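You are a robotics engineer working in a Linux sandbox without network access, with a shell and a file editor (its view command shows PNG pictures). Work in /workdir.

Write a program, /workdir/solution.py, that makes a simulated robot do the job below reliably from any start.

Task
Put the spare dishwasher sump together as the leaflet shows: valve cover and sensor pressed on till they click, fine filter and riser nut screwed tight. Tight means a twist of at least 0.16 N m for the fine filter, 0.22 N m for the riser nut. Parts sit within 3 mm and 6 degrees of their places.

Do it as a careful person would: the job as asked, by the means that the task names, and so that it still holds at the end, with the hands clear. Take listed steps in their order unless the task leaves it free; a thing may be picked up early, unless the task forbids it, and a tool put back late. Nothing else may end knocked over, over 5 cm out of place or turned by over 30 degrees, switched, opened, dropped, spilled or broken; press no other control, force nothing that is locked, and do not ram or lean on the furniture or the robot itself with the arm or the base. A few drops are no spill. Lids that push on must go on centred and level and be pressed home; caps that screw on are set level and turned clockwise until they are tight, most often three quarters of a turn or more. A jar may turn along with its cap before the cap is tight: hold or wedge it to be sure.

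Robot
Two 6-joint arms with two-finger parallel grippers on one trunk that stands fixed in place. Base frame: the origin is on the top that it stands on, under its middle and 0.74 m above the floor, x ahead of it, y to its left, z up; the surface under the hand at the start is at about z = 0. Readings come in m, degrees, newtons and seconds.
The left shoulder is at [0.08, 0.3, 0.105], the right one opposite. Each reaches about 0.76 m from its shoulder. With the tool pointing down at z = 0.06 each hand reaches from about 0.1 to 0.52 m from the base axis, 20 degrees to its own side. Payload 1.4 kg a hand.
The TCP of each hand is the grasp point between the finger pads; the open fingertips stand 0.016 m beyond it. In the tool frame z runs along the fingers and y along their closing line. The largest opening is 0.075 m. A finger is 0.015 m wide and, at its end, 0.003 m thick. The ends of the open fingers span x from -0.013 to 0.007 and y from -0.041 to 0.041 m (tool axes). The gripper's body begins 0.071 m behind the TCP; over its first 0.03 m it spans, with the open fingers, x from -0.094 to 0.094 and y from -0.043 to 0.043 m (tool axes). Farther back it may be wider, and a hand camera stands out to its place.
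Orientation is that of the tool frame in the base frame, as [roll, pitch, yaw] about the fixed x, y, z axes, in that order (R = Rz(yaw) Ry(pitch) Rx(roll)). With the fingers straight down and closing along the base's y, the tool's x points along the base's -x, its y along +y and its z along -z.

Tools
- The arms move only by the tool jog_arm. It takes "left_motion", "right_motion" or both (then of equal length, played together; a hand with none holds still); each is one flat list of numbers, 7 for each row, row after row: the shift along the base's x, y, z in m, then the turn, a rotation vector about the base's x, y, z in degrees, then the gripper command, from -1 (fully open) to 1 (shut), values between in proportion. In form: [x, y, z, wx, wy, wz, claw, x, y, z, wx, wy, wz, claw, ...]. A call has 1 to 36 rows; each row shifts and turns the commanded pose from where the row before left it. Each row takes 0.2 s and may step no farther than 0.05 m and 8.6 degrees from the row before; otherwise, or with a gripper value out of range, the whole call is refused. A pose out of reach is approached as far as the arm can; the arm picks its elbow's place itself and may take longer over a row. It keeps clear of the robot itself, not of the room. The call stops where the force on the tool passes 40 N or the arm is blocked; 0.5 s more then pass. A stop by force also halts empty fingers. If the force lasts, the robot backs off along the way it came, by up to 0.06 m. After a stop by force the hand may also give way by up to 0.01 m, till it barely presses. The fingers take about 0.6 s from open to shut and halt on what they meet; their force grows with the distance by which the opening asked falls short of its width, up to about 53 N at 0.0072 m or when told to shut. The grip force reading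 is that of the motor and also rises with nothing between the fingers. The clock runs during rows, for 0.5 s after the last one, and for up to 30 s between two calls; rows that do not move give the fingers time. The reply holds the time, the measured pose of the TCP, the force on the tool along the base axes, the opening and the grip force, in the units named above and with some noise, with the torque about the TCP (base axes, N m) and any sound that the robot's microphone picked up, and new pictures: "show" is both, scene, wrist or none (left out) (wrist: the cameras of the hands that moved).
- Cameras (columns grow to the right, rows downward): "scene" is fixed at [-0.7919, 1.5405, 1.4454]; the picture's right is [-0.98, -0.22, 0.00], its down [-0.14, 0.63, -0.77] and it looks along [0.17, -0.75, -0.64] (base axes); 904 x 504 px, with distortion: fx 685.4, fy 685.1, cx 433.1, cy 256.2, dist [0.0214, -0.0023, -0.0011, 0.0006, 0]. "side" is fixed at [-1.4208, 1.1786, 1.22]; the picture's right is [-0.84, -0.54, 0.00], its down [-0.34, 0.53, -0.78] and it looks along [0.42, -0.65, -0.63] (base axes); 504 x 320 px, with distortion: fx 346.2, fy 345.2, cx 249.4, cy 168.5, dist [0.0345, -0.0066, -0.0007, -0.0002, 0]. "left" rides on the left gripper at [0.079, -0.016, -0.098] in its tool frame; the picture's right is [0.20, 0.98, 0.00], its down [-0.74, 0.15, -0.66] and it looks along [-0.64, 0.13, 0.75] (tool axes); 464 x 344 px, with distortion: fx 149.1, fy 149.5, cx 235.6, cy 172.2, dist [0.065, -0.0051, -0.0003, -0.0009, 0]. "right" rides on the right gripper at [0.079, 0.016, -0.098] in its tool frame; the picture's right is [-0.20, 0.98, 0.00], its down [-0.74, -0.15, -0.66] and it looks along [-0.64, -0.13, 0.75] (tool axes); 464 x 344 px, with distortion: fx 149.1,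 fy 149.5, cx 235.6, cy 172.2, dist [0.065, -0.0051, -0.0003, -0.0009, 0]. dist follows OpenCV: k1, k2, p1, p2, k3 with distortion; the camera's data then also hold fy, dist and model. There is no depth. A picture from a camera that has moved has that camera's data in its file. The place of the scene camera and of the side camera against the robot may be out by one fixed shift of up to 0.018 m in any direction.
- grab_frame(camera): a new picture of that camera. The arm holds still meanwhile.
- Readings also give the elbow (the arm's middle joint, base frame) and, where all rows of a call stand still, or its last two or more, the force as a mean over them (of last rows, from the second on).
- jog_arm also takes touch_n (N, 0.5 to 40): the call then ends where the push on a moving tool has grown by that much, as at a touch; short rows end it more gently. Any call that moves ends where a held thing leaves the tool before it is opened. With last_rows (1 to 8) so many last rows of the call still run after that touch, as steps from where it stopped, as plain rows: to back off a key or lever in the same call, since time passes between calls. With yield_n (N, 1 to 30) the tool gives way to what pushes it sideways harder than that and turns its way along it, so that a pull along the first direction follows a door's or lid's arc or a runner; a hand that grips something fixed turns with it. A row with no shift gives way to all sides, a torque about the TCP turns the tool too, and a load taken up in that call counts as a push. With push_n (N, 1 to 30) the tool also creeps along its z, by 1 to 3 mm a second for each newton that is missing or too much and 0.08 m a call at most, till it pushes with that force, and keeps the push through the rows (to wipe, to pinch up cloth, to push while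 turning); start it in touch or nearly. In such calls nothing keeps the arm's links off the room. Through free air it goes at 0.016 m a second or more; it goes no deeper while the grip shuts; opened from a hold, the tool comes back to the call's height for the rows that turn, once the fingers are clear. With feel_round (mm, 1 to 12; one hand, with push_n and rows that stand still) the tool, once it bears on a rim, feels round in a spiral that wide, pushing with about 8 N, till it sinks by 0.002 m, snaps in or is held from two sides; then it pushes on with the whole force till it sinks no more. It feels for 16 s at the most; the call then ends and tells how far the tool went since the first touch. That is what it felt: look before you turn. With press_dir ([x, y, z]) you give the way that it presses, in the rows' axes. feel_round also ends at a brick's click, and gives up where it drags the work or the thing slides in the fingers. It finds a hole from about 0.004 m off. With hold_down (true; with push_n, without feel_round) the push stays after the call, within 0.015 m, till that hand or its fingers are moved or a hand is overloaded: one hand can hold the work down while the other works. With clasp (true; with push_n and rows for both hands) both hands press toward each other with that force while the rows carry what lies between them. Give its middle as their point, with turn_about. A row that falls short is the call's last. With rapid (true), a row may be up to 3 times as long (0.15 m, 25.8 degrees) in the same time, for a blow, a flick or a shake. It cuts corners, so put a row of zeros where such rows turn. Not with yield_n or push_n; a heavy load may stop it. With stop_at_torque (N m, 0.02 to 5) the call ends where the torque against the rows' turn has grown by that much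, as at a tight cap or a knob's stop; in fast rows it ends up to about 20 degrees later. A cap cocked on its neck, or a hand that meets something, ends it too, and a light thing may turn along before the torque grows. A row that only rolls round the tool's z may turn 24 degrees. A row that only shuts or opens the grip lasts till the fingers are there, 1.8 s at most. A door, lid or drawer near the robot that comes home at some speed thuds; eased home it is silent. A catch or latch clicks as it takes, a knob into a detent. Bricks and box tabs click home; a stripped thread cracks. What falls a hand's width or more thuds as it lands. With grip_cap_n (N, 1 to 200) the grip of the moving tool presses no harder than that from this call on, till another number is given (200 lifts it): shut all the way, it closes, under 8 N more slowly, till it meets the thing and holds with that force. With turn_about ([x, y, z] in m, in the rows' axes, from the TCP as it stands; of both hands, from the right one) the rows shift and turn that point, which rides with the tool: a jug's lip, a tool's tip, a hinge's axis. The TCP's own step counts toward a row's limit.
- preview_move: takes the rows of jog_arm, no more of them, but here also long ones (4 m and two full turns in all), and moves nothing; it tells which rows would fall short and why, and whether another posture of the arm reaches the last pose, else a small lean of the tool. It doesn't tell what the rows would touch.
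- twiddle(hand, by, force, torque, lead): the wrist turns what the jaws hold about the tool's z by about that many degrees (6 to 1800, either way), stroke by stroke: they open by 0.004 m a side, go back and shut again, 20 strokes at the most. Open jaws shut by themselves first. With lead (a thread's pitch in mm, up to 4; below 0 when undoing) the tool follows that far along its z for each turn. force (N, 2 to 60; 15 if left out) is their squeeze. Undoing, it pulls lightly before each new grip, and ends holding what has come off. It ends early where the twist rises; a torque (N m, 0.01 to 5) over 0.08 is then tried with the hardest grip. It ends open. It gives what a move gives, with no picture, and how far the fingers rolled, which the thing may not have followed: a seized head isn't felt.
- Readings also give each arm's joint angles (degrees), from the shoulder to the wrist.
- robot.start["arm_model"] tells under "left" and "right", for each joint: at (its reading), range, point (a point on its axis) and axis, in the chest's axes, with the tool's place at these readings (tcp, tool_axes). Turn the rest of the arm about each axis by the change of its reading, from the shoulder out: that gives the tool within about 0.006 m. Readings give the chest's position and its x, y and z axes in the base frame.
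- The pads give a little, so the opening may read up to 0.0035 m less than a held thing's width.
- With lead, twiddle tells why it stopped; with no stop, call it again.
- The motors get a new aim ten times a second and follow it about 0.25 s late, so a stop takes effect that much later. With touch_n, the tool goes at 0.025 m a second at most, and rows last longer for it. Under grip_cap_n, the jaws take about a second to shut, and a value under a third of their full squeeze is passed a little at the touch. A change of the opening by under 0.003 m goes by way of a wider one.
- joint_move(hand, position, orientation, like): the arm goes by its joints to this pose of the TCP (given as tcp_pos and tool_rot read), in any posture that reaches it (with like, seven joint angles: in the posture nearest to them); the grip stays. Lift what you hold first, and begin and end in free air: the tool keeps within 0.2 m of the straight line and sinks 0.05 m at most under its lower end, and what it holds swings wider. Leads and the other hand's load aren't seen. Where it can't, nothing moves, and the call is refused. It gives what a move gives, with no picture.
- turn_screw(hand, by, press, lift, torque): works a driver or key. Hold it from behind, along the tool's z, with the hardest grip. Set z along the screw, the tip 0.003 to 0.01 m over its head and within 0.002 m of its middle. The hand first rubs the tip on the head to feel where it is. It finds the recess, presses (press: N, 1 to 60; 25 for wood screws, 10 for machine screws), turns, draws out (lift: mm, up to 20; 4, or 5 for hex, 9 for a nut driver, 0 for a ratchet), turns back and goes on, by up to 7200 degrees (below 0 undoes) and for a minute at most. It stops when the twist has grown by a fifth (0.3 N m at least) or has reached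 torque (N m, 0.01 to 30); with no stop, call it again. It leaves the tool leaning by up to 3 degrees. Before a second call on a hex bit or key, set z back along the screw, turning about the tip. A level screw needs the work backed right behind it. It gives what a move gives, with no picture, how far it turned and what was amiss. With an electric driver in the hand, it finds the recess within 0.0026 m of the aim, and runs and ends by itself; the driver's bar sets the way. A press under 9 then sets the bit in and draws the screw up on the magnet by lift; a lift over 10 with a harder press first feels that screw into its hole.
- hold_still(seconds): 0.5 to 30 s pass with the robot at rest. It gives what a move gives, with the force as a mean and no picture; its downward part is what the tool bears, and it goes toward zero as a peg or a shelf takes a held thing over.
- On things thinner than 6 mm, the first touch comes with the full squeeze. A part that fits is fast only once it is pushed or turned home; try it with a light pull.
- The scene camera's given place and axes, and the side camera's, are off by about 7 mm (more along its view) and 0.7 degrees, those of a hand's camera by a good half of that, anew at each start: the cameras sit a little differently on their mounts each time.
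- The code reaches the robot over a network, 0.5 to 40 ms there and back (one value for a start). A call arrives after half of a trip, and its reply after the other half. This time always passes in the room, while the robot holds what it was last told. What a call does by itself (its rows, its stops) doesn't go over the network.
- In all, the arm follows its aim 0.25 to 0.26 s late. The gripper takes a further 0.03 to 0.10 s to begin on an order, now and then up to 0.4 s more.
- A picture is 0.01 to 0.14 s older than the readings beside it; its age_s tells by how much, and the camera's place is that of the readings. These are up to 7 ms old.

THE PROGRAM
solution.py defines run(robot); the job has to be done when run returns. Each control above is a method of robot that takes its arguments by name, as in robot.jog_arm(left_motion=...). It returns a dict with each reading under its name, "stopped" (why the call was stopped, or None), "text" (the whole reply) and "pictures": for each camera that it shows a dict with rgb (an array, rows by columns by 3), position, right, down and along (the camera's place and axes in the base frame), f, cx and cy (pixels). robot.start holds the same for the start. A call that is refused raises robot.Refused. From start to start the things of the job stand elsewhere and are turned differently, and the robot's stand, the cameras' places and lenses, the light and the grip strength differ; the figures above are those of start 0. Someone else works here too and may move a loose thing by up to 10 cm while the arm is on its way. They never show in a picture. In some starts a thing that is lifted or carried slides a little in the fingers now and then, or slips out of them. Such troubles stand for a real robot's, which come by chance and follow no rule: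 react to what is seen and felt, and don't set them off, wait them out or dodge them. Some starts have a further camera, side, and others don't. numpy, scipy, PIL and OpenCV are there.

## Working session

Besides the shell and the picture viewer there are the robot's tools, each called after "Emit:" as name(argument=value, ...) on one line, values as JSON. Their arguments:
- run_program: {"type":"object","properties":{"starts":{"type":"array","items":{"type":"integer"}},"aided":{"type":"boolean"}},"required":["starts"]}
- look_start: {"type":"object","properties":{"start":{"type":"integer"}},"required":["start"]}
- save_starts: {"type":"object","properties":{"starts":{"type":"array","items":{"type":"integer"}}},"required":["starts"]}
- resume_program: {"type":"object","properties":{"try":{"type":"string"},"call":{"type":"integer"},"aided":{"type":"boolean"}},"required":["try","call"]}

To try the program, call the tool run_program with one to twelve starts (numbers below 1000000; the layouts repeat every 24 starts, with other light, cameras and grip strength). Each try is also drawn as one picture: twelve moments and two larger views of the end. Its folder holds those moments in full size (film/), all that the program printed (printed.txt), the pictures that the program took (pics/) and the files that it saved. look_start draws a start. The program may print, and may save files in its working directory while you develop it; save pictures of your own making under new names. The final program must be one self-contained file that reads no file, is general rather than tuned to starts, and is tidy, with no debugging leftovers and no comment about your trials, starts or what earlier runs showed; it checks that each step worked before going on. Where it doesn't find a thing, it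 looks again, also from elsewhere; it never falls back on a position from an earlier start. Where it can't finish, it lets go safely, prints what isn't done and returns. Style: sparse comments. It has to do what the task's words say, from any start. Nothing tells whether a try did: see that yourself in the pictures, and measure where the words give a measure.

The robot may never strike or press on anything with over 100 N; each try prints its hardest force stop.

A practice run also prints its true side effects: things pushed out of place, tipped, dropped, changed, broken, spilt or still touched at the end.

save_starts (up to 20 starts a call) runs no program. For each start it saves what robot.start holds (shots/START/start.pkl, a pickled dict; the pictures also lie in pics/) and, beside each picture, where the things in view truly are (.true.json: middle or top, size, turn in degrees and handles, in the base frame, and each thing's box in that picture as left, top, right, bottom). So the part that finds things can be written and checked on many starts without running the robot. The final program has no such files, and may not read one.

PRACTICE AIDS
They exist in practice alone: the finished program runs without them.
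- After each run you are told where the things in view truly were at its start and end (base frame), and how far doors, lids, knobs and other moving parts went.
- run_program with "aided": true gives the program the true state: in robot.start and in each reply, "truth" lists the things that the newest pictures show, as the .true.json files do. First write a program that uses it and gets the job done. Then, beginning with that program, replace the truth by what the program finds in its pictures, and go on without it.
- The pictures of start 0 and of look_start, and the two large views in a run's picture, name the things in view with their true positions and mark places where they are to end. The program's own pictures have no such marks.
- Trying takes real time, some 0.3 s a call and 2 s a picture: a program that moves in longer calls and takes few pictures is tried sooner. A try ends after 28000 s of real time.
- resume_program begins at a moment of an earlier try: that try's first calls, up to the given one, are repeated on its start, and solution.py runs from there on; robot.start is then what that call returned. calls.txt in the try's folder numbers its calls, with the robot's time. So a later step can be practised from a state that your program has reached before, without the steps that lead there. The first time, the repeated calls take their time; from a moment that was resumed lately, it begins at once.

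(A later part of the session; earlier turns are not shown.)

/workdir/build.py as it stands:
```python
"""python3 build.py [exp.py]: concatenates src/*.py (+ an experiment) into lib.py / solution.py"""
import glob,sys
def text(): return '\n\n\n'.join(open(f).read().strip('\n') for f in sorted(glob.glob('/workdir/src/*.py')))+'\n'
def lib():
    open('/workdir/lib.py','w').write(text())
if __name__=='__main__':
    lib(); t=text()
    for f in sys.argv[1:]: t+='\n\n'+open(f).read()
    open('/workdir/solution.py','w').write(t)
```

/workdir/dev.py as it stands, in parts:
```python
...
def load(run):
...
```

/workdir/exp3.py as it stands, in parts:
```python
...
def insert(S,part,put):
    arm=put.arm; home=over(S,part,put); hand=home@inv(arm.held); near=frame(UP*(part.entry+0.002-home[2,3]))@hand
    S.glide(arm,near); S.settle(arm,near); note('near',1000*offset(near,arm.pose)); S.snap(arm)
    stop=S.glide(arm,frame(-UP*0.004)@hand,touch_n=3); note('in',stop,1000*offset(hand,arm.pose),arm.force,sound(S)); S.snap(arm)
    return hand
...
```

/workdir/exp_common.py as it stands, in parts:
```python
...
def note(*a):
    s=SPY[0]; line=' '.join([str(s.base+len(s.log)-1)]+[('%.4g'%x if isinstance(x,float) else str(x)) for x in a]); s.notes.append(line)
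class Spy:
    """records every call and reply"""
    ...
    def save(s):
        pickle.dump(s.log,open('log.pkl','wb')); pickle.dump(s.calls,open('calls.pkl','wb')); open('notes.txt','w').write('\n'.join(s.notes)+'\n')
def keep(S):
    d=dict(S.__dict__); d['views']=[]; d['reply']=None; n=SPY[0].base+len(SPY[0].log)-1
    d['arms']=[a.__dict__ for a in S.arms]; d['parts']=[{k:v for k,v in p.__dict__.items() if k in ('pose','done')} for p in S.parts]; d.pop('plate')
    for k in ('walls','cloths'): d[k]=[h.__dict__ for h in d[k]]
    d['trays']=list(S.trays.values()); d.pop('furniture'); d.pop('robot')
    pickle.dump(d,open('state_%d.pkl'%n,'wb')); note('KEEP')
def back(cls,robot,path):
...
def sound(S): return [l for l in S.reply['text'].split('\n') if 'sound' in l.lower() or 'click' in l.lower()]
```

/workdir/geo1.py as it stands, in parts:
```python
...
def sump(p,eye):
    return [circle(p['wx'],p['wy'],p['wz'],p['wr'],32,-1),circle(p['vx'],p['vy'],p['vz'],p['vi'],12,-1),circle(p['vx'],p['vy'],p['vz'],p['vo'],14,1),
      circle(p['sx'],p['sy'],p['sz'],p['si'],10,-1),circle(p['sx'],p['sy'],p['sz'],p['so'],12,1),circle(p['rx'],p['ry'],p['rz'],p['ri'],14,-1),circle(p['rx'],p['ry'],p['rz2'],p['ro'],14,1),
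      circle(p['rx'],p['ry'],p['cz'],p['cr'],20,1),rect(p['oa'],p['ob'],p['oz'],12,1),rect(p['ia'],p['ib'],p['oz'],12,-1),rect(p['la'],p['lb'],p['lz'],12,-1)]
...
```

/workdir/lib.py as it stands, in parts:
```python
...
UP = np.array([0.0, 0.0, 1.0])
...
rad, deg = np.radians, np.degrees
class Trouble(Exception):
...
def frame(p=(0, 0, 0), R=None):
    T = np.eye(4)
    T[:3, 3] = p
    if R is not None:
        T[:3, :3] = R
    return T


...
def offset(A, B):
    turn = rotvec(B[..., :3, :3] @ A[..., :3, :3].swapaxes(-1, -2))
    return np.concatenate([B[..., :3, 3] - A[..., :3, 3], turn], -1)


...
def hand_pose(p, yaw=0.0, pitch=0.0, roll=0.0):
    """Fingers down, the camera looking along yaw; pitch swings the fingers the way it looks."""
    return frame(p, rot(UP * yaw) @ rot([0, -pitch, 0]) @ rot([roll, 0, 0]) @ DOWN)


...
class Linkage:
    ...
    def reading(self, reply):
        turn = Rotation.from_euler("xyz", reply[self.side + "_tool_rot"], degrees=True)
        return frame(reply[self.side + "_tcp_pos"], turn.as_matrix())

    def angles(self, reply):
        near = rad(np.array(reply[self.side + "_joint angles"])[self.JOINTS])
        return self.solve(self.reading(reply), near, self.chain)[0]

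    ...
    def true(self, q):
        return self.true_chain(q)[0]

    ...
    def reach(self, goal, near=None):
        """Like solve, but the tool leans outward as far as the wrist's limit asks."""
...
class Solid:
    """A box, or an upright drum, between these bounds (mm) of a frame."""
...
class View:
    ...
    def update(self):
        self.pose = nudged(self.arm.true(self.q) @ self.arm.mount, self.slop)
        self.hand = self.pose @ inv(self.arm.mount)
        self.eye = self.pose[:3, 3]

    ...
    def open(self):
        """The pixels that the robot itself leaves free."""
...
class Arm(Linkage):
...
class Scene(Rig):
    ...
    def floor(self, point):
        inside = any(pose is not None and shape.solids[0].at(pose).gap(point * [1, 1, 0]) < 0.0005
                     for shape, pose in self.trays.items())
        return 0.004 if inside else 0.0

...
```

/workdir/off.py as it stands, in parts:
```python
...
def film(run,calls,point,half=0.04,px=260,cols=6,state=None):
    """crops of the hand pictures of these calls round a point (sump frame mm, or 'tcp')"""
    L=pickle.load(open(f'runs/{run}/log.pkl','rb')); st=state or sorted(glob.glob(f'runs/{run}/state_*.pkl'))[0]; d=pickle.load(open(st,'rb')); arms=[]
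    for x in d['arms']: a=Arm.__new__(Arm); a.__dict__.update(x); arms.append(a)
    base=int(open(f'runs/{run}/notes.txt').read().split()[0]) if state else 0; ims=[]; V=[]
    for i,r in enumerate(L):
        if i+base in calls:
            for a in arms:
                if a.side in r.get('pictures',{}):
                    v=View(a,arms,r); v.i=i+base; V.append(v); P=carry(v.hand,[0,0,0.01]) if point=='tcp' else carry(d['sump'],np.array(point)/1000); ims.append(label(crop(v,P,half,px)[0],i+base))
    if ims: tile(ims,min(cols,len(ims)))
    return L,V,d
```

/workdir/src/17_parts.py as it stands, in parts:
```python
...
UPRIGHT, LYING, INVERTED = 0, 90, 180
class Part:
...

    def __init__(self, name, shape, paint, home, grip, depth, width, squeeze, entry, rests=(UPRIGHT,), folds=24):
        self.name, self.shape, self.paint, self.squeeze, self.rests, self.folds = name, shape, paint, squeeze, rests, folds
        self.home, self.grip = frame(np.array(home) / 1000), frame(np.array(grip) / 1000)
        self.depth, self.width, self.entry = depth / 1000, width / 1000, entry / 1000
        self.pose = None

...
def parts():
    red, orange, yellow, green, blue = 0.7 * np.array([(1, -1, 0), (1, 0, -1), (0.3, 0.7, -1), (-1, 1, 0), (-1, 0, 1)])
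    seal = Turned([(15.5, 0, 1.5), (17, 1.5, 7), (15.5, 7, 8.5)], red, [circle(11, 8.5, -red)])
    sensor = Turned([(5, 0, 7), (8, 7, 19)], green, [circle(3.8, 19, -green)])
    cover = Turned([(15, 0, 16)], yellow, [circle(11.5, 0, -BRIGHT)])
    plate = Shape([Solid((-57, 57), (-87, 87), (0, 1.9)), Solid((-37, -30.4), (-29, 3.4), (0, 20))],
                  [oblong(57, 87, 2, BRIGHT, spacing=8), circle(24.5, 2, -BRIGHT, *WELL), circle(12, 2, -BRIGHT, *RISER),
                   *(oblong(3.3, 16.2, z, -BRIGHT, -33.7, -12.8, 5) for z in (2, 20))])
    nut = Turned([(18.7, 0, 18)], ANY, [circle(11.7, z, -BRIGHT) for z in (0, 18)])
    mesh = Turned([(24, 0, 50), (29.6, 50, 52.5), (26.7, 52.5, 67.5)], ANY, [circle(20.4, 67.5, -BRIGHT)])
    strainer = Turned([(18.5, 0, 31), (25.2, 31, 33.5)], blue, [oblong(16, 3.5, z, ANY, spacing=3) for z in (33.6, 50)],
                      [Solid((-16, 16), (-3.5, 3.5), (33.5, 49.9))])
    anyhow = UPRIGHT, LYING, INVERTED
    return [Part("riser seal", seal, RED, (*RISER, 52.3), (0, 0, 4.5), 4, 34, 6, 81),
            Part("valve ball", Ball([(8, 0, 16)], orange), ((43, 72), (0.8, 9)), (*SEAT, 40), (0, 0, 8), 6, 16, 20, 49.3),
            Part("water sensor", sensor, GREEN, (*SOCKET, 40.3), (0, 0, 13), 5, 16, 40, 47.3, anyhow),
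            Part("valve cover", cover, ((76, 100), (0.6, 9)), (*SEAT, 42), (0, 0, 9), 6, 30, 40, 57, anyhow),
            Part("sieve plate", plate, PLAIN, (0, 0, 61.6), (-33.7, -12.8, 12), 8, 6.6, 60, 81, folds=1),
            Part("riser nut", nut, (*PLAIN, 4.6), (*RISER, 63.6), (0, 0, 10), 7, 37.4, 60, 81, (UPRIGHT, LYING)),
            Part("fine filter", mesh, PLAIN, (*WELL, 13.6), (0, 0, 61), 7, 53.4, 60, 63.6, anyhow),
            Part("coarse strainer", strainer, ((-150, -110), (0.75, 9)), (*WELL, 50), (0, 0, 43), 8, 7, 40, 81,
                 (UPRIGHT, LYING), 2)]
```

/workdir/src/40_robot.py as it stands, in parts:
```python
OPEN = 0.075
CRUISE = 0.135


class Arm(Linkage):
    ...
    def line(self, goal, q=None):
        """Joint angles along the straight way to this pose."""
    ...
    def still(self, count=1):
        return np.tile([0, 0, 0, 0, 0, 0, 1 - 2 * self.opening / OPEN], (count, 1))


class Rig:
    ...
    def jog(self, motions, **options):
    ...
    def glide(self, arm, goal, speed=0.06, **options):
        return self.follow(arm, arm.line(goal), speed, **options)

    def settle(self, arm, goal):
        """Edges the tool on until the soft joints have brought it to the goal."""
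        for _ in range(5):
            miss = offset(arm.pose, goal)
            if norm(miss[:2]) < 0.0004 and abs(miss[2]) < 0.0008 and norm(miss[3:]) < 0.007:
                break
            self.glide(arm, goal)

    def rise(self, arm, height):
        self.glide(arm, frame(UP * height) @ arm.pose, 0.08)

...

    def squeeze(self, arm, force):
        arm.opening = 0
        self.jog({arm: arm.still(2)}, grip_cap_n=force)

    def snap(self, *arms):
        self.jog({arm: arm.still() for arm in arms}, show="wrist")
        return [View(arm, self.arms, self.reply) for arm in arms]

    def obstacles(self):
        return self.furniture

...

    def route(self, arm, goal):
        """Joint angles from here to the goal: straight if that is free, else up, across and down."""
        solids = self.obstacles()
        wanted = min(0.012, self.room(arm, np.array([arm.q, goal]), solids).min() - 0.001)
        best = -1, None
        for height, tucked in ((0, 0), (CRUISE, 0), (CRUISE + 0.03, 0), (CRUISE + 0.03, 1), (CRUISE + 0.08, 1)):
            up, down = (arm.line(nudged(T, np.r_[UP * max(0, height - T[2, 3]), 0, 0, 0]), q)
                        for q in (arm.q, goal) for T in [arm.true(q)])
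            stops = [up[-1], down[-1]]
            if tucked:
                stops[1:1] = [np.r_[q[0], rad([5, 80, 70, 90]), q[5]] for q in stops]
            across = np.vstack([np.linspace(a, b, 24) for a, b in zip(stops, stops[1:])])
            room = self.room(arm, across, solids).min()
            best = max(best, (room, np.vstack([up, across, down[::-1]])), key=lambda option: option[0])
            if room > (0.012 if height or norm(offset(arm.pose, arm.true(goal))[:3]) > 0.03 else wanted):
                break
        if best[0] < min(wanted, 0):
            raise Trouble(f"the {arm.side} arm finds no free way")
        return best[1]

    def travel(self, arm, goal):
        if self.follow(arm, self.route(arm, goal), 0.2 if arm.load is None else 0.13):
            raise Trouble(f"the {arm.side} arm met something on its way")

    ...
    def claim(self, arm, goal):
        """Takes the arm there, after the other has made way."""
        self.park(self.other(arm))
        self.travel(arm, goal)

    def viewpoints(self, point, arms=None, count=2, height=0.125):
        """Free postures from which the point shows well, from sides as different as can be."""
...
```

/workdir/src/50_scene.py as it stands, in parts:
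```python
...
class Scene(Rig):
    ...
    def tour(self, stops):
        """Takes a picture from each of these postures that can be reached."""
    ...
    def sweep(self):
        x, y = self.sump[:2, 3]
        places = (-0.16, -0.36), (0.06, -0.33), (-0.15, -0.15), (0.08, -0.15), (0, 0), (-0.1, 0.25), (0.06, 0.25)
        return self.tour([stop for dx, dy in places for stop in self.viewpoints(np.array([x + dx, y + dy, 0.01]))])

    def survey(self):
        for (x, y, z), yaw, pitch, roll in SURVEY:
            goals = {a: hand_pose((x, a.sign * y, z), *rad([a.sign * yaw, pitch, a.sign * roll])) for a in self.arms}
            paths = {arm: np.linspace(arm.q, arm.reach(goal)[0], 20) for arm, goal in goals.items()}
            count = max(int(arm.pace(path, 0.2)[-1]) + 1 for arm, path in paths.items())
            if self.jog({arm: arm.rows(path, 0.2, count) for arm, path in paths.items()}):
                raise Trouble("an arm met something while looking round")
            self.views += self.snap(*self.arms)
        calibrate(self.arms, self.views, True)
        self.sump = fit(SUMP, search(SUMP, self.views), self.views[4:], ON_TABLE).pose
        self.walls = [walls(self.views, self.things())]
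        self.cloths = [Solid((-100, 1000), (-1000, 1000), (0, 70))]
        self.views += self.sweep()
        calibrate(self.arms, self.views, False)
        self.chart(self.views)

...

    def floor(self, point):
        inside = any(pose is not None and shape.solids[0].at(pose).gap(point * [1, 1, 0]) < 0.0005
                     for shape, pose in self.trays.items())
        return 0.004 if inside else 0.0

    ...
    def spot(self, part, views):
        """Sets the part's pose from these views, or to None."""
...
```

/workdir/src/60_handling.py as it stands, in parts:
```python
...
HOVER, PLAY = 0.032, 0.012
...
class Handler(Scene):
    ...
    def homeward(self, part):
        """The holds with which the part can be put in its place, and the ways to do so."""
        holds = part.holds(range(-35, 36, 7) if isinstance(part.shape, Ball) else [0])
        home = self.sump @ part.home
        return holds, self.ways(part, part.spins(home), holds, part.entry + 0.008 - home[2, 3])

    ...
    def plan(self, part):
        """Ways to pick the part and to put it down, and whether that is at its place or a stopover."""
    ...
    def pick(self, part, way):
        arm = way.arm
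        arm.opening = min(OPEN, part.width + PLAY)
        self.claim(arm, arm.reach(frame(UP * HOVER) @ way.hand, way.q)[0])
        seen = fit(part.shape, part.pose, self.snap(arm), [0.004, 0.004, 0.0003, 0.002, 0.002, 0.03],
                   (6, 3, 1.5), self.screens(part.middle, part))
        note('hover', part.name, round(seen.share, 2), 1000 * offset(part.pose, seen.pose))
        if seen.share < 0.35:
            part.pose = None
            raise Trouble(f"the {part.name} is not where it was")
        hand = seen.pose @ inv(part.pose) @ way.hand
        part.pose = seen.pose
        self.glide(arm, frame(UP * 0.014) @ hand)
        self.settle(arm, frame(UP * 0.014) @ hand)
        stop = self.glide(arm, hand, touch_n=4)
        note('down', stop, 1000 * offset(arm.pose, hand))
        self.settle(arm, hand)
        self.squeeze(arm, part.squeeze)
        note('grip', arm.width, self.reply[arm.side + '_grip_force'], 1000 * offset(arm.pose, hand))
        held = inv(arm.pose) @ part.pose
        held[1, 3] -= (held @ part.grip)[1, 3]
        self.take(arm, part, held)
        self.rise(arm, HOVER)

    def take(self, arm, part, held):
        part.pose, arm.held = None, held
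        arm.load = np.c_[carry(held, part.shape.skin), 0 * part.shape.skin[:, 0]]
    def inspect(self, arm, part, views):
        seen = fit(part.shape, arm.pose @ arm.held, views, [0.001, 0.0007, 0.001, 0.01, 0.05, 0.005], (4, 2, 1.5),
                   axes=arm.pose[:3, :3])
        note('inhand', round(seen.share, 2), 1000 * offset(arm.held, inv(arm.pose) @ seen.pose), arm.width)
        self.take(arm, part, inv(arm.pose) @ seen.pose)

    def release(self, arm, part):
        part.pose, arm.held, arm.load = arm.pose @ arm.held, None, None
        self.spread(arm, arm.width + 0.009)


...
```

View /workdir/v/a.png

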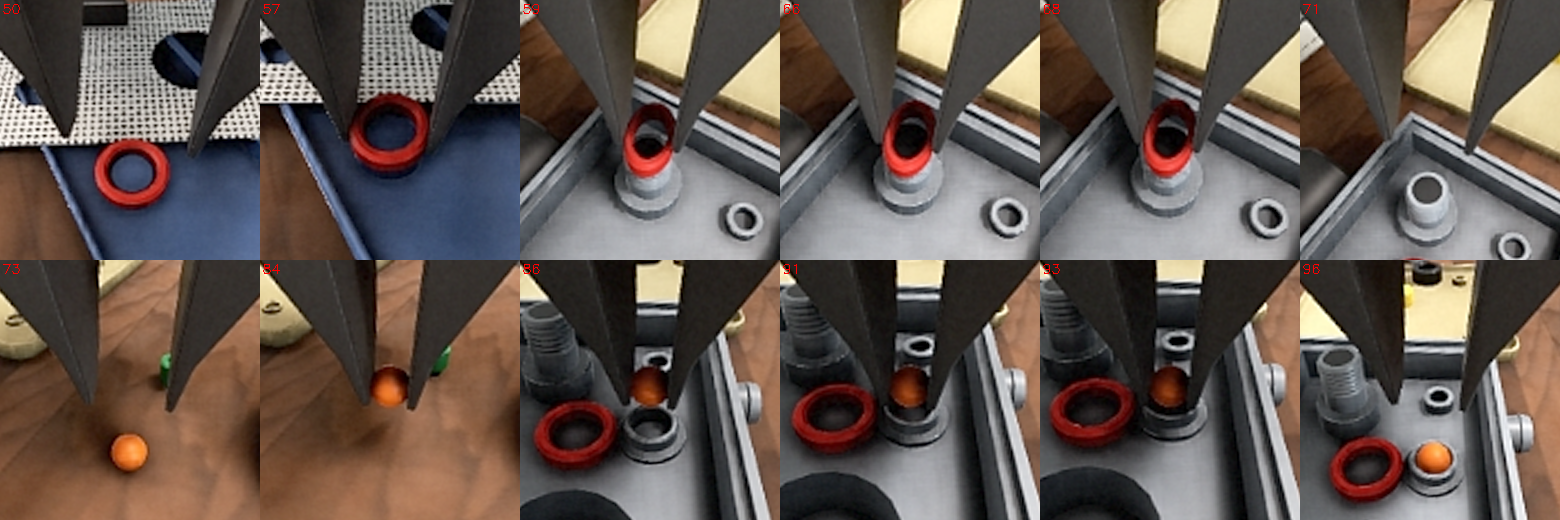

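```bash
cd /workdir && cat > t11.py <<'E'
from off import *
np.set_printoptions(precision=1)
run=sys.argv[1]; a,b=map(int,sys.argv[2:4])
L,V,d=film(run,[],'tcp'); C=pickle.load(open(f'runs/{run}/calls.pkl','rb')); arm=Arm.__new__(Arm); arm.__dict__.update(d['arms'][0])
for i in range(a,b):
    k=C[i][1]
    if 'left_motion' not in k: continue
    rows=np.reshape(k['left_motion'],(-1,7)); T0,T1=arm.reading(L[i-1]),arm.reading(L[i]); m=offset(T0,T1)
    tr={t['name']:t for t in L[i].get('truth',[])}
    print(i,len(rows),'cmd',1000*rows[:,:3].sum(0),rows[:,3:6].sum(0),'got',1000*m[:3],deg(m[3:]),'dq',(10*deg(arm.angles(L[i])-arm.angles(L[i-1]))).round().astype(int),L[i]['left_contact_force'],L[i]['left_grip_width'],tr.get('blue parts tray',{}).get('centre','') if 'show' in k else '')
E
python3 t11.py 009_start24 49 93; python3 -c "
import pickle
L=pickle.load(open('/workdir/runs/009_start24/log.pkl','rb')); print(L[55]['text'][:900]); print([(i,t['centre']) for i,r in enumerate(L) for t in r.get('truth',[]) if t['name']=='blue parts tray'][::7])"
```

```text
49 16 cmd [  6.6 -18.3 -61.1] [  -4.     1.8 -101.6] got [  5.9 -17.5 -61. ] [  -4.3    2.  -101. ] dq [ 138  137   53 -191    0 -873] [0.4, 0.2, -0.5] 0.046 
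50 1 cmd [0. 0. 0.] [0. 0. 0.] got [ 0.2 -0.4  0. ] [-0.  -0.  -0.2] dq [2 0 0 0 0 0] [0.6, 0.8, -0.1] 0.046 [0.284, 0.399, 0.008]
51 2 cmd [  0.6  -0.4 -18.3] [-0.  -0.  -0.4] got [ -0.3   0.5 -17.3] [ 0.1 -0.2 -0.2] dq [ -1  10  33 -45   0  -3] [0.5, 0.2, 0.7] 0.046 
52 1 cmd [ 0.9 -0.9 -1. ] [-0.1  0.2 -0.2] got [ 1.  -1.5 -1. ] [-0.1  0.2 -0.3] dq [ 6  3  0 -1  0  3] [0.4, 1.0, -1.2] 0.046 
53 1 cmd [-0.1  0.6  0. ] [-0.  -0.   0.1] got [ 0.1  0.5 -0.2] [ 0.  -0.1  0.1] dq [-2  0  1 -2 -1 -1] [0.0, -0.3, 0.5] 0.046 
54 2 cmd [ -0.3   0.2 -13.8] [-0.   0.1  0. ] got [ -0.5   0.1 -13.2] [ 0.   0.  -0.1] dq [ -1  11  23 -34   0  -2] [-0.5, 0.1, 0.8] 0.046 
55 2 cmd [0. 0. 0.] [0. 0. 0.] got [-0.2 -0.4 -1. ] [-0.3  0.4 -0.1] dq [ 1  6 -1  1  0  0] [0.0, 0.4, 1.1] 0.0298 
56 5 cmd [ 0.3 -0.1 32.1] [ 0. -0. -0.] got [ 2.3  1.1 27.9] [0. 0. 0.] dq [  1 -17 -53  70   0   1] [-0.6, 0.2, -2.9] 0.0298 
57 1 cmd [0. 0. 0.] [0. 0. 0.] got [ 0.  -0.1  0. ] [0. 0. 0.] dq [0 0 0 0 0 0] [-0.1, -0.7, -2.7] 0.0298 [0.286, 0.4, 0.026]
58 24 cmd [ 117.1 -276.1   52.3] [  -1.4    3.5 -128.3] got [ 116.2 -276.3   58.4] [  -2.2    4.3 -128.3] dq [ 751  318 -480  173   -2 -533] [2.6, -2.7, 1.5] 0.0192 
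59 1 cmd [0. 0. 0.] [0. 0. 0.] got [ 0.   0.4 -0.2] [0.1 0.1 0. ] dq [-1  1  0  1  0 -1] [0.3, -0.1, -0.6] 0.0192 [0.286, 0.398, 0.008]
60 1 cmd [  0.9  -1.5 -11.6] [ 0.4 -0.2 -0.2] got [ 0.3 -1.4 -9.6] [ 0.2 -0.6 -0.3] dq [  4   0  22 -25   5   1] [0.0, 0.2, 2.5] 0.0192 
61 1 cmd [ 0.6 -0.1 -2. ] [0.2 0.3 0.1] got [0.  0.2 0. ] [0.2 0.3 0.1] dq [ 0  3 -4  4  0  1] [-2.0, 1.0, 1.2] 0.0192 
62 1 cmd [ 0.6 -0.3 -2. ] [-0.  0.  0.] got [ 0.2  0.  -0.1] [-0.1 -0.1 -0. ] dq [ 0 -1  1 -2  0  0] [-0.9, 0.5, 3.1] 0.0192 
63 1 cmd [ 0.4 -0.3 -1.9] [0.  0.2 0. ] got [ 0.1 -0.1 -0.1] [0. 0. 0.] dq [0 0 0 0 0 0] [-0.2, -0.1, 5.3] 0.0192 
64 1 cmd [ 0.3 -0.2 -1.8] [0.  0.2 0. ] got [ 0.1  0.  -0.1] [0. 0. 0.] dq [0 0 0 0 0 0] [-1.0, 1.2, 5.5] 0.0192 
65 1 cmd [ 0.2 -0.2 -1.7] [0.  0.2 0. ] got [ 0.3  0.8 -0.3] [0.1 0.  0.3] dq [-1  1  0  0  0  2] [-2.0, 0.9, 4.7] 0.0192 
66 1 cmd [0. 0. 0.] [0. 0. 0.] got [-0.4 -0.5  0.1] [-0.   0.  -0.1] dq [1 0 0 0 0 0] [-0.5, 0.1, 5.5] 0.0192 [0.286, 0.398, 0.008]
67 6 cmd [  0.1  -1.  -36.5] [-0.1  0.1 -0.2] got [-1.6  0.9  3.1] [ 0.1  0.3 -0.1] dq [ 0 -1 -5  9 -2 -1] [-0.6, 0.0, -0.7] 0.0192 
68 1 cmd [0. 0. 0.] [0. 0. 0.] got [ 1.7 -2.3 -3.1] [0.2 0.5 0. ] dq [ 0 11 -8  1 -2  0] [-0.6, 0.5, -0.6] 0.0192 [0.286, 0.398, 0.008]
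69 2 cmd [0. 0. 0.] [0. 0. 0.] got [ 1.1 -1.1  0.9] [-0.1 -0.1  0.1] dq [ 0  2 -6  2  0  1] [0.0, 0.8, -0.2] 0.0286 
70 5 cmd [ 0.3  0.5 39.8] [-1.4 -1.6  0. ] got [ 0.6 -1.4 35.5] [-1.3 -1.2 -0. ] dq [  0  -9 -71  63  -2   0] [2.3, -1.8, 1.0] 0.0284 
71 1 cmd [0. 0. 0.] [0. 0. 0.] got [ 0.5  1.  -0.2] [-0.   0.   0.1] dq [-2 -1  1 -1  0 -1] [0.4, 0.1, -0.4] 0.0284 [0.286, 0.398, 0.008]
72 9 cmd [-215.4  -62.3  -85.3] [-16.1  -5.   -3. ] got [-216.   -62.7  -80.8] [-16.3  -5.2  -2.3] dq [ 389 -269  484 -373    4  364] [1.1, -3.0, 0.2] 0.0284 
73 1 cmd [0. 0. 0.] [0. 0. 0.] got [ 0.2 -0.1 -0.3] [0. 0. 0.] dq [ 0  0  0 -1  0  0] [0.4, 0.4, 0.0] 0.0284 [0.286, 0.398, 0.008]
74 2 cmd [ -0.1   0.1 -22.3] [ 0.1  0.1 -0.2] got [  0.6  -0.2 -20.6] [-0.3 -0.1 -0.3] dq [ -1  12  38 -53  -1  -4] [0.1, -0.8, 1.0] 0.0284 
75 1 cmd [-0.7  0.3 -1.7] [0.4 0.2 0.1] got [-0.4  0.9 -2.6] [ 0.3 -0.  -0.1] dq [ 1  3  3 -3  1  0] [0.4, -1.2, 0.2] 0.0284 
76 1 cmd [-0.3 -0.6  0.9] [0.1 0.2 0.2] got [-1.  -0.1 -1.2] [0.5 0.2 0.5] dq [ 1  5 -3  2  0  6] [0.4, 0.6, 0.1] 0.0284 
77 1 cmd [ 0.7 -0.5  2.1] [-0.4 -0.  -0.3] got [ 0.5 -0.4  1.8] [-0.4  0.3 -0.6] dq [-3 -4 -1  1 -6 -8] [0.1, -0.5, -0.2] 0.0284 
78 1 cmd [ 0.2 -0.1  0.3] [ 0.  -0.3  0.3] got [0.3 0.9 0. ] [ 0.3 -0.3  0.4] dq [ 1  0 -1  3  5  4] [0.5, 0.6, -0.6] 0.0284 
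79 1 cmd [-0.1 -1.   0.3] [-0.3  0.  -0.1] got [ 0.  -1.1  0.2] [-0.3  0.  -0. ] dq [ 0 -1  0 -3 -1  0] [0.8, 1.1, 0.0] 0.0284 
80 2 cmd [ -0.3  -0.1 -13.9] [ 0.   0.  -0.1] got [ -0.9  -0.7 -11.2] [-0.4 -0.1  0.1] dq [  2   7  21 -32   1   3] [0.0, 0.6, -0.4] 0.0284 
81 1 cmd [ 0.6  0.6 -2.7] [ 0.4  0.1 -0.2] got [ 0.4  0.9 -3.1] [ 0.4  0.2 -0. ] dq [-2  5  3 -4 -2 -2] [0.5, 0.5, 0.6] 0.0284 
82 2 cmd [0. 0. 0.] [0. 0. 0.] got [ 0.5  0.5 -1.2] [ 0.1 -0.1 -0.2] dq [-1  1  2 -2  0 -3] [-0.9, 0.9, -0.1] 0.0146 
83 5 cmd [ 0.6  0.5 32.1] [-0. -0.  0.] got [-1.2  1.  30.1] [ 0.3  0.1 -0.1] dq [  2 -25 -50  77   0   1] [-0.2, 1.0, -0.8] 0.0146 
84 1 cmd [0. 0. 0.] [0. 0. 0.] got [0.4 0.1 0. ] [0. 0. 0.] dq [-1  0  0  0  0 -1] [0.5, 0.1, -0.5] 0.0146 [0.286, 0.398, 0.008]
85 16 cmd [168.4 106.1  23.3] [  1.    1.7 -25.4] got [169.3 105.   26.5] [  1.1   0.9 -25.3] dq [-444   15  -80  140 -140 -687] [-0.1, -0.5, -0.1] 0.0146 
86 1 cmd [0. 0. 0.] [0. 0. 0.] got [0.  0.1 0. ] [-0.   0.   0.1] dq [0 0 0 0 0 1] [-0.1, -0.2, -0.9] 0.0146 [0.286, 0.398, 0.008]
87 1 cmd [-0.8  1.3 -9.1] [-0.2  0.1 -0.1] got [-1.   2.2 -9.8] [-0.5  0.3 -0.4] dq [ -6   0  23 -21  -6 -10] [-1.0, 0.1, -0.8] 0.0146 
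88 1 cmd [ 0.2 -0.9  0.7] [ 0.3 -0.2  0.3] got [-0.6 -0.9  0.2] [0.1 0.1 0.2] dq [ 3  1 -1  1  1  4] [0.7, 1.3, -0.8] 0.0146 
89 1 cmd [ 0.8 -0.   0.5] [ 0.2 -0.3  0.1] got [0.8 0.3 0.6] [ 0.2 -0.2  0.5] dq [ 0  0 -1 -1  3  5] [0.6, 0.3, -0.1] 0.0146 
90 1 cmd [ 0.  -0.3 -0.1] [ 0.  -0.  -0.4] got [ 0.3 -0.4  0.1] [ 0.2 -0.2 -0.5] dq [ 2  0  0  0  2 -3] [-1.4, 1.2, -0.7] 0.0146 
91 1 cmd [0. 0. 0.] [0. 0. 0.] got [ 0.5 -0.5  0.4] [-0.1 -0.1  0. ] dq [ 0  0 -1  0  0  0] [0.3, 0.9, -1.0] 0.0146 [0.286, 0.398, 0.008]
92 2 cmd [ -0.9   0.4 -16. ] [-0.   0.3  0. ] got [-0.6  0.2 -2.5] [0. 0. 0.] dq [ 0  0  6 -6  0  0] [0.6, 0.1, -1.2] 0.0146 
t: 137.1
left_tcp_pos: [0.2036, 0.387, 0.0291]
left_tool_rot: [176.9, -0.3, -123.0]
left_contact_force: [0.0, 0.4, 1.1]
left_mean force: [-0.49, -0.12, 0.7]
left_wrist_torque: [0.03, -0.02, -0.01]
left_grip_width: 0.0298
left_grip_force: 7.5
left_joint angles: [-34.3, -8.4, 0.0, 134.8, 55.0, 92.7, 22.7]
left_elbow: [0.0451, 0.2899, 0.3659]
right_tcp_pos: [0.2134, -0.373, 0.2005]
right_tool_rot: [179.4, 21.2, 152.5]
right_contact_force: [-0.1, 0.5, 0.1]
right_mean force: [-0.03, 0.11, -0.24]
right_wrist_torque: [0.0, -0.01, -0.01]
right_grip_width: 0.075
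right_grip_force: 0.0
right_joint angles: [-25.8, -28.5, 0.0, 108.1, 79.2, 90.0, 1.6]
right_elbow: [-0.035, -0.2541, 0.337]
left joints allow a turn about the tool's z of: [150.0, -100.0]
chest position: [0.0001, 0.0002, 0.1049]
chest axes: [[1.0, 0.0, 0.0], [0.0, 1.0, 0.0], [0.0, 0.0, 1.0]]
[(0, [0.284, 0.399, 0.008]), (7, [0.284, 0.399, 0.008]), (14, [0.284, 0.399, 0.008]), (21, [0.284, 0.399, 0.008]), (28, [0.284, 0.399, 0.008]), (35, [0.284, 0.399, 0.008]), (48, [0.284, 0.399, 0.008]), (55, [0.284, 0.399, 0.008]), (62, [0.286, 0.398, 0.008]), (69, [0.286, 0.398, 0.008]), (76, [0.286, 0.398, 0.008]), (83, [0.286, 0.398, 0.008]), (90, [0.286, 0.398, 0.008])]
```

```bash
cd /workdir
python3 - <<'E'
s=open('src/40_robot.py').read()
s=s.replace('''        for _ in range(5):
            miss = offset(arm.pose, goal)
            if norm(miss[:2]) < 0.0004 and abs(miss[2]) < 0.0008 and norm(miss[3:]) < 0.007:
                break
''','''        for _ in range(4):
            miss = offset(arm.pose, goal)
            if norm(miss[:2]) < 0.0007 and abs(miss[2]) < 0.001 and norm(miss[3:]) < 0.01 or arm.force[2] > 4:
                break
''').replace('''    def squeeze(self, arm, force):
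        arm.opening = 0
''','''    def squeeze(self, arm, force, opening=0.0):
        arm.opening = opening
''')
open('src/40_robot.py','w').write(s)
s=open('src/60_handling.py').read()
s=s.replace("self.squeeze(arm, part.squeeze)","self.squeeze(arm, 60, part.width - 0.0025 if part.squeeze < 10 else 0)")
open('src/60_handling.py','w').write(s)
s=open('src/17_parts.py').read()
s=s.replace("(0, 0, 4.5), 4, 34, 6, 81)","(0, 0, 4.5), 5, 34, 6, 81)")
open('src/17_parts.py','w').write(s)
s=open('exp3.py').read()
open('exp_ins.py','w').write(s[:s.index('def run')].replace("part.entry+0.002","part.entry+0.003"))
E
cat > exp4.py <<'E'
def run(robot):
    robot=Spy(robot); S=back(Handler,robot,'/workdir/runs/009_start24/state_48.pkl')
    try:
        for arm,p in ((S.arms[0],(0.17,0.1)),(S.arms[1],(0.16,-0.12)),(S.arms[1],(0.3,-0.04))):
            arm.opening=0.02; z=S.floor(np.r_[p,0]); H=hand_pose((*p,z+0.016),-arm.sign*0.6); S.claim(arm,arm.reach(frame(UP*0.02)@H)[0])
            S.glide(arm,frame(-UP*0.005)@H,touch_n=2); note('table',1000*offset(H,arm.pose),arm.force); S.rise(arm,0.04)
        for part in S.parts[:4]:
            pick,put,final=S.plan(part); arm=pick.arm; S.pick(part,pick); S.inspect(arm,part,S.snap(arm)); keep(S)
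            hand=insert(S,part,put)
            if part in S.parts[2:]:
                for f in (6,12,20,30):
                    S.jog({arm:arm.still(5)},push_n=f); note('push',f,1000*offset(hand,arm.pose),arm.force,arm.width,S.reply['stopped'],sound(S))
                S.snap(arm); S.glide(arm,frame(UP*0.02)@arm.pose,touch_n=25) if 0 else None
            S.release(arm,part); S.rise(arm,0.06); S.snap(arm); keep(S)
            t={t['name']:t for t in S.reply['truth']}; note(t.get(part.name,{}).get('centre'),t.get(part.name,{}).get('tilt'))
    except Exception: print(traceback.format_exc())
    finally: robot.save()
E
python3 build.py exp_common.py exp_ins.py exp4.py; head -3 runs/009_start24/calls.txt; sed -n 47,50p runs/009_start24/calls.txt | cut -c1-150
```

```text
1 1.8 s jog_arm
2 2.5 s jog_arm
3 6.1 s jog_arm
47 104.5 s jog_arm
48 105.2 s jog_arm
49 130.0 s jog_arm
50 130.8 s jog_arm
```

Emit:
resume_program(try="009_start24", call=48, aided=true)

```text
start 24: the program ran to its end; ended at 188 s after 50 calls; force stops 0; side effects: none; picture: runs/010_start24/film.png
truly, at the start (base frame, m): spare sump unit middle [0.319, 0.159, 0.041], turned -91.0 degrees; riser seal middle [0.207, 0.387, 0.016], turned -81.0 degrees; sieve plate middle [0.227, 0.458, 0.025], turned 161.0 degrees; coarse strainer middle [0.376, -0.162, 0.029], turned 140.0 degrees; valve cover middle [0.31, -0.104, 0.012], turned 136.0 degrees; water sensor middle [0.107, -0.017, 0.01], turned -61.0 degrees; fine filter middle [0.303, -0.259, 0.034], turned -104.0 degrees; riser nut middle [0.281, -0.165, 0.013], turned 38.0 degrees; red tea towel middle [0.35, -0.327, 0.02], its own corners [[0.226, -0.326, 0.001], [0.316, -0.373, 0.001], [0.474, -0.258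, 0.001], [0.396, -0.364, 0.02]], 19% lying open; blue parts tray middle [0.284, 0.399, 0.008], turned -81.0 degrees; beige parts tray middle [0.309, -0.091, 0.007], turned -88.0 degrees; sump leaflet middle [0.61, 0.17, 0.133], turned -91.0 degrees; linen box middle [0.311, 0.156, -0.137], turned 0.0 degrees; green glass cloth middle [0.303, 0.647, 0.022], its own corners [[0.358, 0.699, 0.007], [0.318, 0.6, 0.001], [0.367, 0.617, 0.032], [0.238, 0.773, 0.001]], 25% lying open; new impeller middle [0.361, 0.316, -0.3], turned -90.0 degrees; axle cap middle [0.351, -0.222, -0.301], turned -90.0 degrees
truly, at the end (base frame, m): spare sump unit middle [0.319, 0.159, 0.041], turned -91.0 degrees; riser seal middle [0.206, 0.387, 0.018], turned -69.0 degrees; sieve plate middle [0.227, 0.458, 0.025], turned 161.0 degrees; coarse strainer middle [0.376, -0.162, 0.029], turned 140.0 degrees; valve cover middle [0.31, -0.104, 0.012], turned 136.0 degrees; water sensor middle [0.081, -0.074, 0.01], turned -60.0 degrees; fine filter middle [0.303, -0.259, 0.034], turned -104.0 degrees; riser nut middle [0.281, -0.165, 0.013], turned 38.0 degrees; beige parts tray middle [0.309, -0.091, 0.007], turned -88.0 degrees; red tea towel middle [0.35, -0.327, 0.02], its own corners [[0.226, -0.326, 0.001], [0.316, -0.373, 0.001], [0.474, -0.258, 0.001], [0.396, -0.364, 0.02]], 19% lying open; linen box middle [0.311, 0.156, -0.137], turned 0.0 degrees; spare spray arm middle [0.181, 0.156, -0.286], turned -90.0 degrees; spray disc middle [0.241, -0.184, -0.302], turned -90.0 degrees
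Traceback (most recent call last):
  File "solution.py", line 1320, in run
    pick,put,final=S.plan(part); arm=pick.arm; S.pick(part,pick); S.inspect(arm,part,S.snap(arm)); keep(S)
                                               ~~~~~~^^^^^^^^^^^
  File "solution.py", line 1228, in pick
    raise Trouble(f"the {part.name} is not where it was")
<run_path>.Trouble: the water sensor is not where it was
```

```bash
cd /workdir && cat runs/010_start24/notes.txt | cut -c1-220; sed -i "s|base=int(open(f'runs/{run}/notes.txt').read().split()\[0\]) if state else 0|base=int(open(f'runs/{run}/base.txt').read()) if os.path.exists(f'runs/{run}/base.txt') else 0|" off.py; sed -i "s|open('notes.txt','w')|open('base.txt','w').write(str(s.base)); open('notes.txt','w')|" exp_common.py; echo 48 > runs/010_start24/base.txt; python3 -c "
from off import *
L,V,d=film('010_start24',range(49,100),'tcp',0.05)
last=None
for i,r in enumerate(L):
    for t in r.get('truth',[]):
        if t['name']=='water sensor' and t['centre']!=last: last=t['centre']; print(i+48,r['t'],last)
print([(v.i,v.width) for v in V])
"; wc -l solution.py lib.py src/*
```

```text
50 table [-1.5  1.1  6.6  4.5  1.4  5.5] [0.5 0.1 0.2]
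54 table [-0.4 -0.1 -1.2 -1.  -0.1 -0.1] [-0.4 -0.1  0.4]
57 table [-1.3  2.3 21.8  6.5 -7.9 -1.7] [-0.3 -0.7 -1.1]
61 hover riser seal 0.81 [-0.4  0.6 -0.1 -0.  -0.   0. ]
64 down None [-0.1 -0.4  0.  -5.4  0.8 -3.1]
65 grip 0.0318 0.3 [ 0.3 -0.1  0.4 -1.  -2.  -4.7]
67 inhand 0.25 [  1.7  -0.4   1.6   0.4 -24.3   0. ] 0.0318
67 KEEP
69 inhand 0 [0.1 0.  0.  0.1 1.4 0. ] 0.0316
69 sump 0.98 [ 0.1 -0.7 -0.4 -0.4  0.2 -3.7]
70 near [ 0.3 -0.2 -0.6 -4.1 -5.   2.1]
72 in stopped in row 3 (left hand): the force on the tool changed by as much as was asked; the commanded pose now lies on the row's line, as far along as the tool got [-0.6  0.1 21.6  1.3  0.5 -1.1] [-1.1 -0.7 -0.7] []
76 KEEP
76 [0.206, 0.387, 0.018] 8
78 hover valve ball 1 [ 0.  -0.6 -0.   0.   0.  -0. ]
83 down None [-0.3  1.6 -2.6  7.8 -0.6 -0.8]
85 grip 0.014 52.9 [-0.7 -0.4  1.2 -4.3  1.6 -2.5]
87 inhand 0.88 [-0.2  0.1 -0.   0.1  3.4 -0. ] 0.014
87 KEEP
89 inhand 1 [ 0.   0.1  0.1  0.2 -0.5 -0. ] 0.014
89 sump 0.97 [ 0.1 -0.1  0.  -1.3 -0.3 -0.9]
90 near [-0.5 -0.3 -0.6  4.2  6.   0. ]
92 in stopped in row 2 (left hand): the force on the tool changed by as much as was asked; the commanded pose now lies on the row's line, as far along as the tool got [-1.1  0.5  8.1  4.2  6.1  5.2] [-0.1  0.8 -0.4] []
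96 KEEP
96 [0.274, 0.148, 0.048] 31
98 hover water sensor 0 [-0.9  0.5 -0.  -0.  -0.   0. ]
48 105.2 [0.107, -0.017, 0.01]
97 187.5 [0.083, -0.069, 0.01]
98 188.3 [0.081, -0.074, 0.01]
[(61, 0.0456), (67, 0.0318), (69, 0.0316), (71, 0.0316), (73, 0.0316), (76, 0.0408), (78, 0.0276), (87, 0.014), (89, 0.014), (91, 0.014), (93, 0.014), (96, 0.0232), (98, 0.028)]
  1329 solution.py
  1263 lib.py
   103 src/00_base.py
   116 src/10_linkage.py
   163 src/15_shapes.py
    71 src/17_parts.py
    93 src/20_view.py
    91 src/30_calibrate.py
    89 src/35_fit.py
    90 src/36_find.py
   181 src/40_robot.py
   110 src/50_scene.py
   136 src/60_handling.py
  3835 total
```

View /workdir/v/a.png

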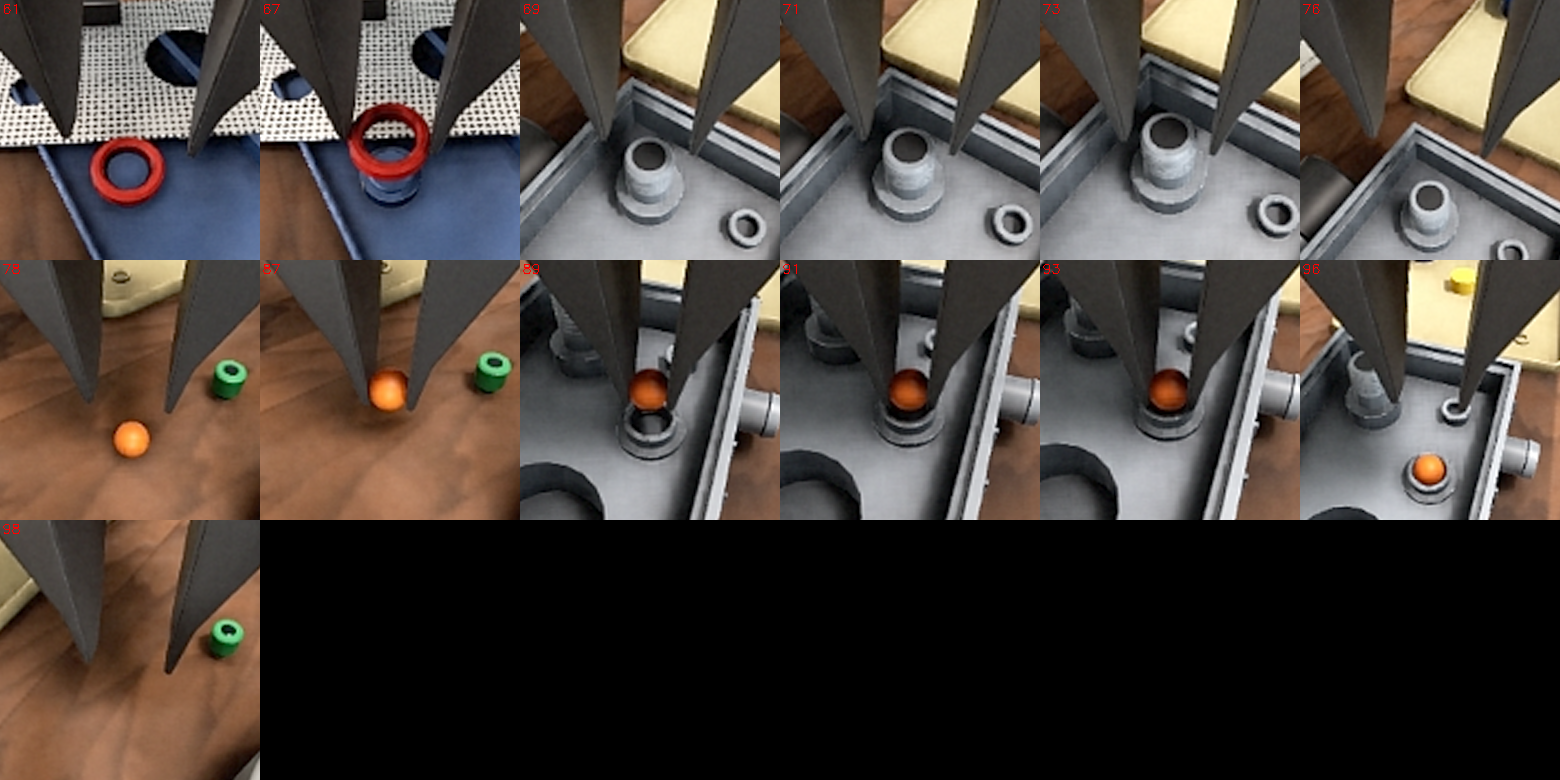

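```bash
cd /workdir
python3 - <<'E'
s=open('src/17_parts.py').read()
s=s.replace("squeeze, entry, rests=","squeeze, entry, drop, rests=").replace("self.depth, self.width, self.entry = depth / 1000, width / 1000, entry / 1000","self.depth, self.width, self.entry, self.drop = np.array([depth, width, entry, drop]) / 1000")
s=s.replace("(0, 0, 4.5), 5, 34, 6, 81)","(0, 13, 4.2), 3, 6, 12, 81, 28.5)").replace("6, 16, 20, 49.3)","6, 16, 30, 49.3, 8.5)").replace("47.3, anyhow","47.3, 0, anyhow").replace("57, anyhow","57, 0, anyhow").replace("81, folds=1","81, 0, folds=1").replace("81, (UPRIGHT","81, 0, (UPRIGHT").replace("63.6, anyhow","63.6, 0, anyhow").replace("40, 81,\n","40, 81, 0,\n")
open('src/17_parts.py','w').write(s)
s=open('src/60_handling.py').read()
s=s.replace("self.squeeze(arm, 60, part.width - 0.0025 if part.squeeze < 10 else 0)","self.squeeze(arm, part.squeeze)").replace("touch_n=4","touch_n=7")
s=s.replace("home = self.sump @ part.home\n","home = self.sump @ part.home @ frame(UP * part.drop)\n")
s=s.replace('''        if seen.share < 0.35:
            part.pose = None
            raise Trouble(f"the {part.name} is not where it was")
''','''        if seen.share < 0.35:
            self.find(part, part.middle)
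            return False
''').replace('''        self.rise(arm, HOVER)

''','''        self.rise(arm, HOVER)
        return True

''')
open('src/60_handling.py','w').write(s)
s=open('src/50_scene.py').read()
s=s.replace("        self.cloths = [Solid((-100, 1000), (-1000, 1000), (0, 70))]\n","")
s=s.replace('''    def floor(self''','''    def find(self, part, point):
        """Looks for the part round this point, then all over the bench."""
        part.pose = None
        views = self.tour(self.viewpoints(point, count=3))
        self.spot(part, views)
        if part.pose is None:
            self.spot(part, views + self.sweep())
        note('find', part.name, None if part.pose is None else (1000 * part.middle, part.tilt))
        if part.pose is None:
            raise Trouble(f"the {part.name} is nowhere to be seen")

    def floor(self''')
open('src/50_scene.py','w').write(s)
s=open('src/40_robot.py').read()
s=s.replace('''    def squeeze(self, arm, force, opening=0.0):
        arm.opening = opening
''','''    def squeeze(self, arm, force):
        arm.opening = 0.0
''')
s=s.replace("CRUISE = 0.135\n","CRUISE = 0.135\nCLUTTER = Solid((-100, 1000), (-1000, 1000), (0, 68))\n")
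a=s.index("    def route("); b=s.index("    def travel(")
s=s[:a]+'''    def route(self, arm, goal):
        """Joint angles from here to the goal: straight if that is free, else up, across and down."""
        straight, solids = np.linspace(arm.q, goal, 12), self.obstacles()
        room = self.room(arm, straight, solids)
        if np.abs(goal - arm.q).max() < 0.12 and room.min() > min(0.01, room[0], room[-1]) - 0.001:
            return straight
        best = -1, None
        for height, tucked in ((0, 0), (CRUISE - 0.03, 0), (CRUISE, 0), (CRUISE + 0.03, 0), (CRUISE + 0.03, 1),
                               (CRUISE + 0.08, 1)):
            up, down = (arm.line(frame(UP * max(0, height - T[2, 3])) @ T, q) for q in (arm.q, goal) for T in [arm.true(q)])
            stops = [up[-1], down[-1]]
            if tucked:
                stops[1:1] = [np.r_[q[0], rad([5, 80, 70, 90]), q[5]] for q in stops]
            across = np.vstack([np.linspace(a, b, 24) for a, b in zip(stops, stops[1:])])
            room = self.room(arm, across, solids + [CLUTTER]).min()
            best = max(best, (room, np.vstack([up, across, down[::-1]])), key=lambda option: option[0])
            if room > 0.012:
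                break
        if best[0] < 0:
            raise Trouble(f"the {arm.side} arm finds no free way")
        return best[1]

'''+s[b:]
open('src/40_robot.py','w').write(s)
s=open('exp_ins.py').read()
s=s.replace("frame(-UP*0.004)@hand,touch_n=3","frame(-UP*0.002)@hand,touch_n=7")
open('exp_ins.py','w').write(s)
E
cat > exp4.py <<'E'
def run(robot):
    robot=Spy(robot); S=back(Handler,robot,'/workdir/runs/009_start24/state_48.pkl')
    try:
        for part in S.parts[:4]:
            for k in range(3):
                pick,put,final=S.plan(part); arm=pick.arm
                if S.pick(part,pick):
                    S.inspect(arm,part,S.snap(arm))
                    if final: break
                    home=put.hand@inv(put.hold); S.claim(arm,arm.reach(frame(UP*HOVER)@put.hand,put.q)[0]); S.glide(arm,frame(-UP*0.002)@put.hand,touch_n=7); S.release(arm,part); S.rise(arm,HOVER)
            keep(S); hand=insert(S,part,put)
            if part in S.parts[2:]:
                for f in (6,12,20,30):
                    S.jog({arm:arm.still(5)},push_n=f); note('push',f,1000*offset(hand,arm.pose),arm.force,arm.width,S.reply['stopped'],sound(S))
                S.snap(arm)
            S.release(arm,part); S.rise(arm,0.06); S.snap(arm); part.pose=S.sump@part.home; keep(S)
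            t={t['name']:t for t in S.reply['truth']}; note(t.get(part.name,{}).get('centre'),t.get(part.name,{}).get('tilt'))
    except Exception: print(traceback.format_exc())
    finally: robot.save()
E
python3 build.py exp_common.py exp_ins.py exp4.py
```

```text
(no output)
```

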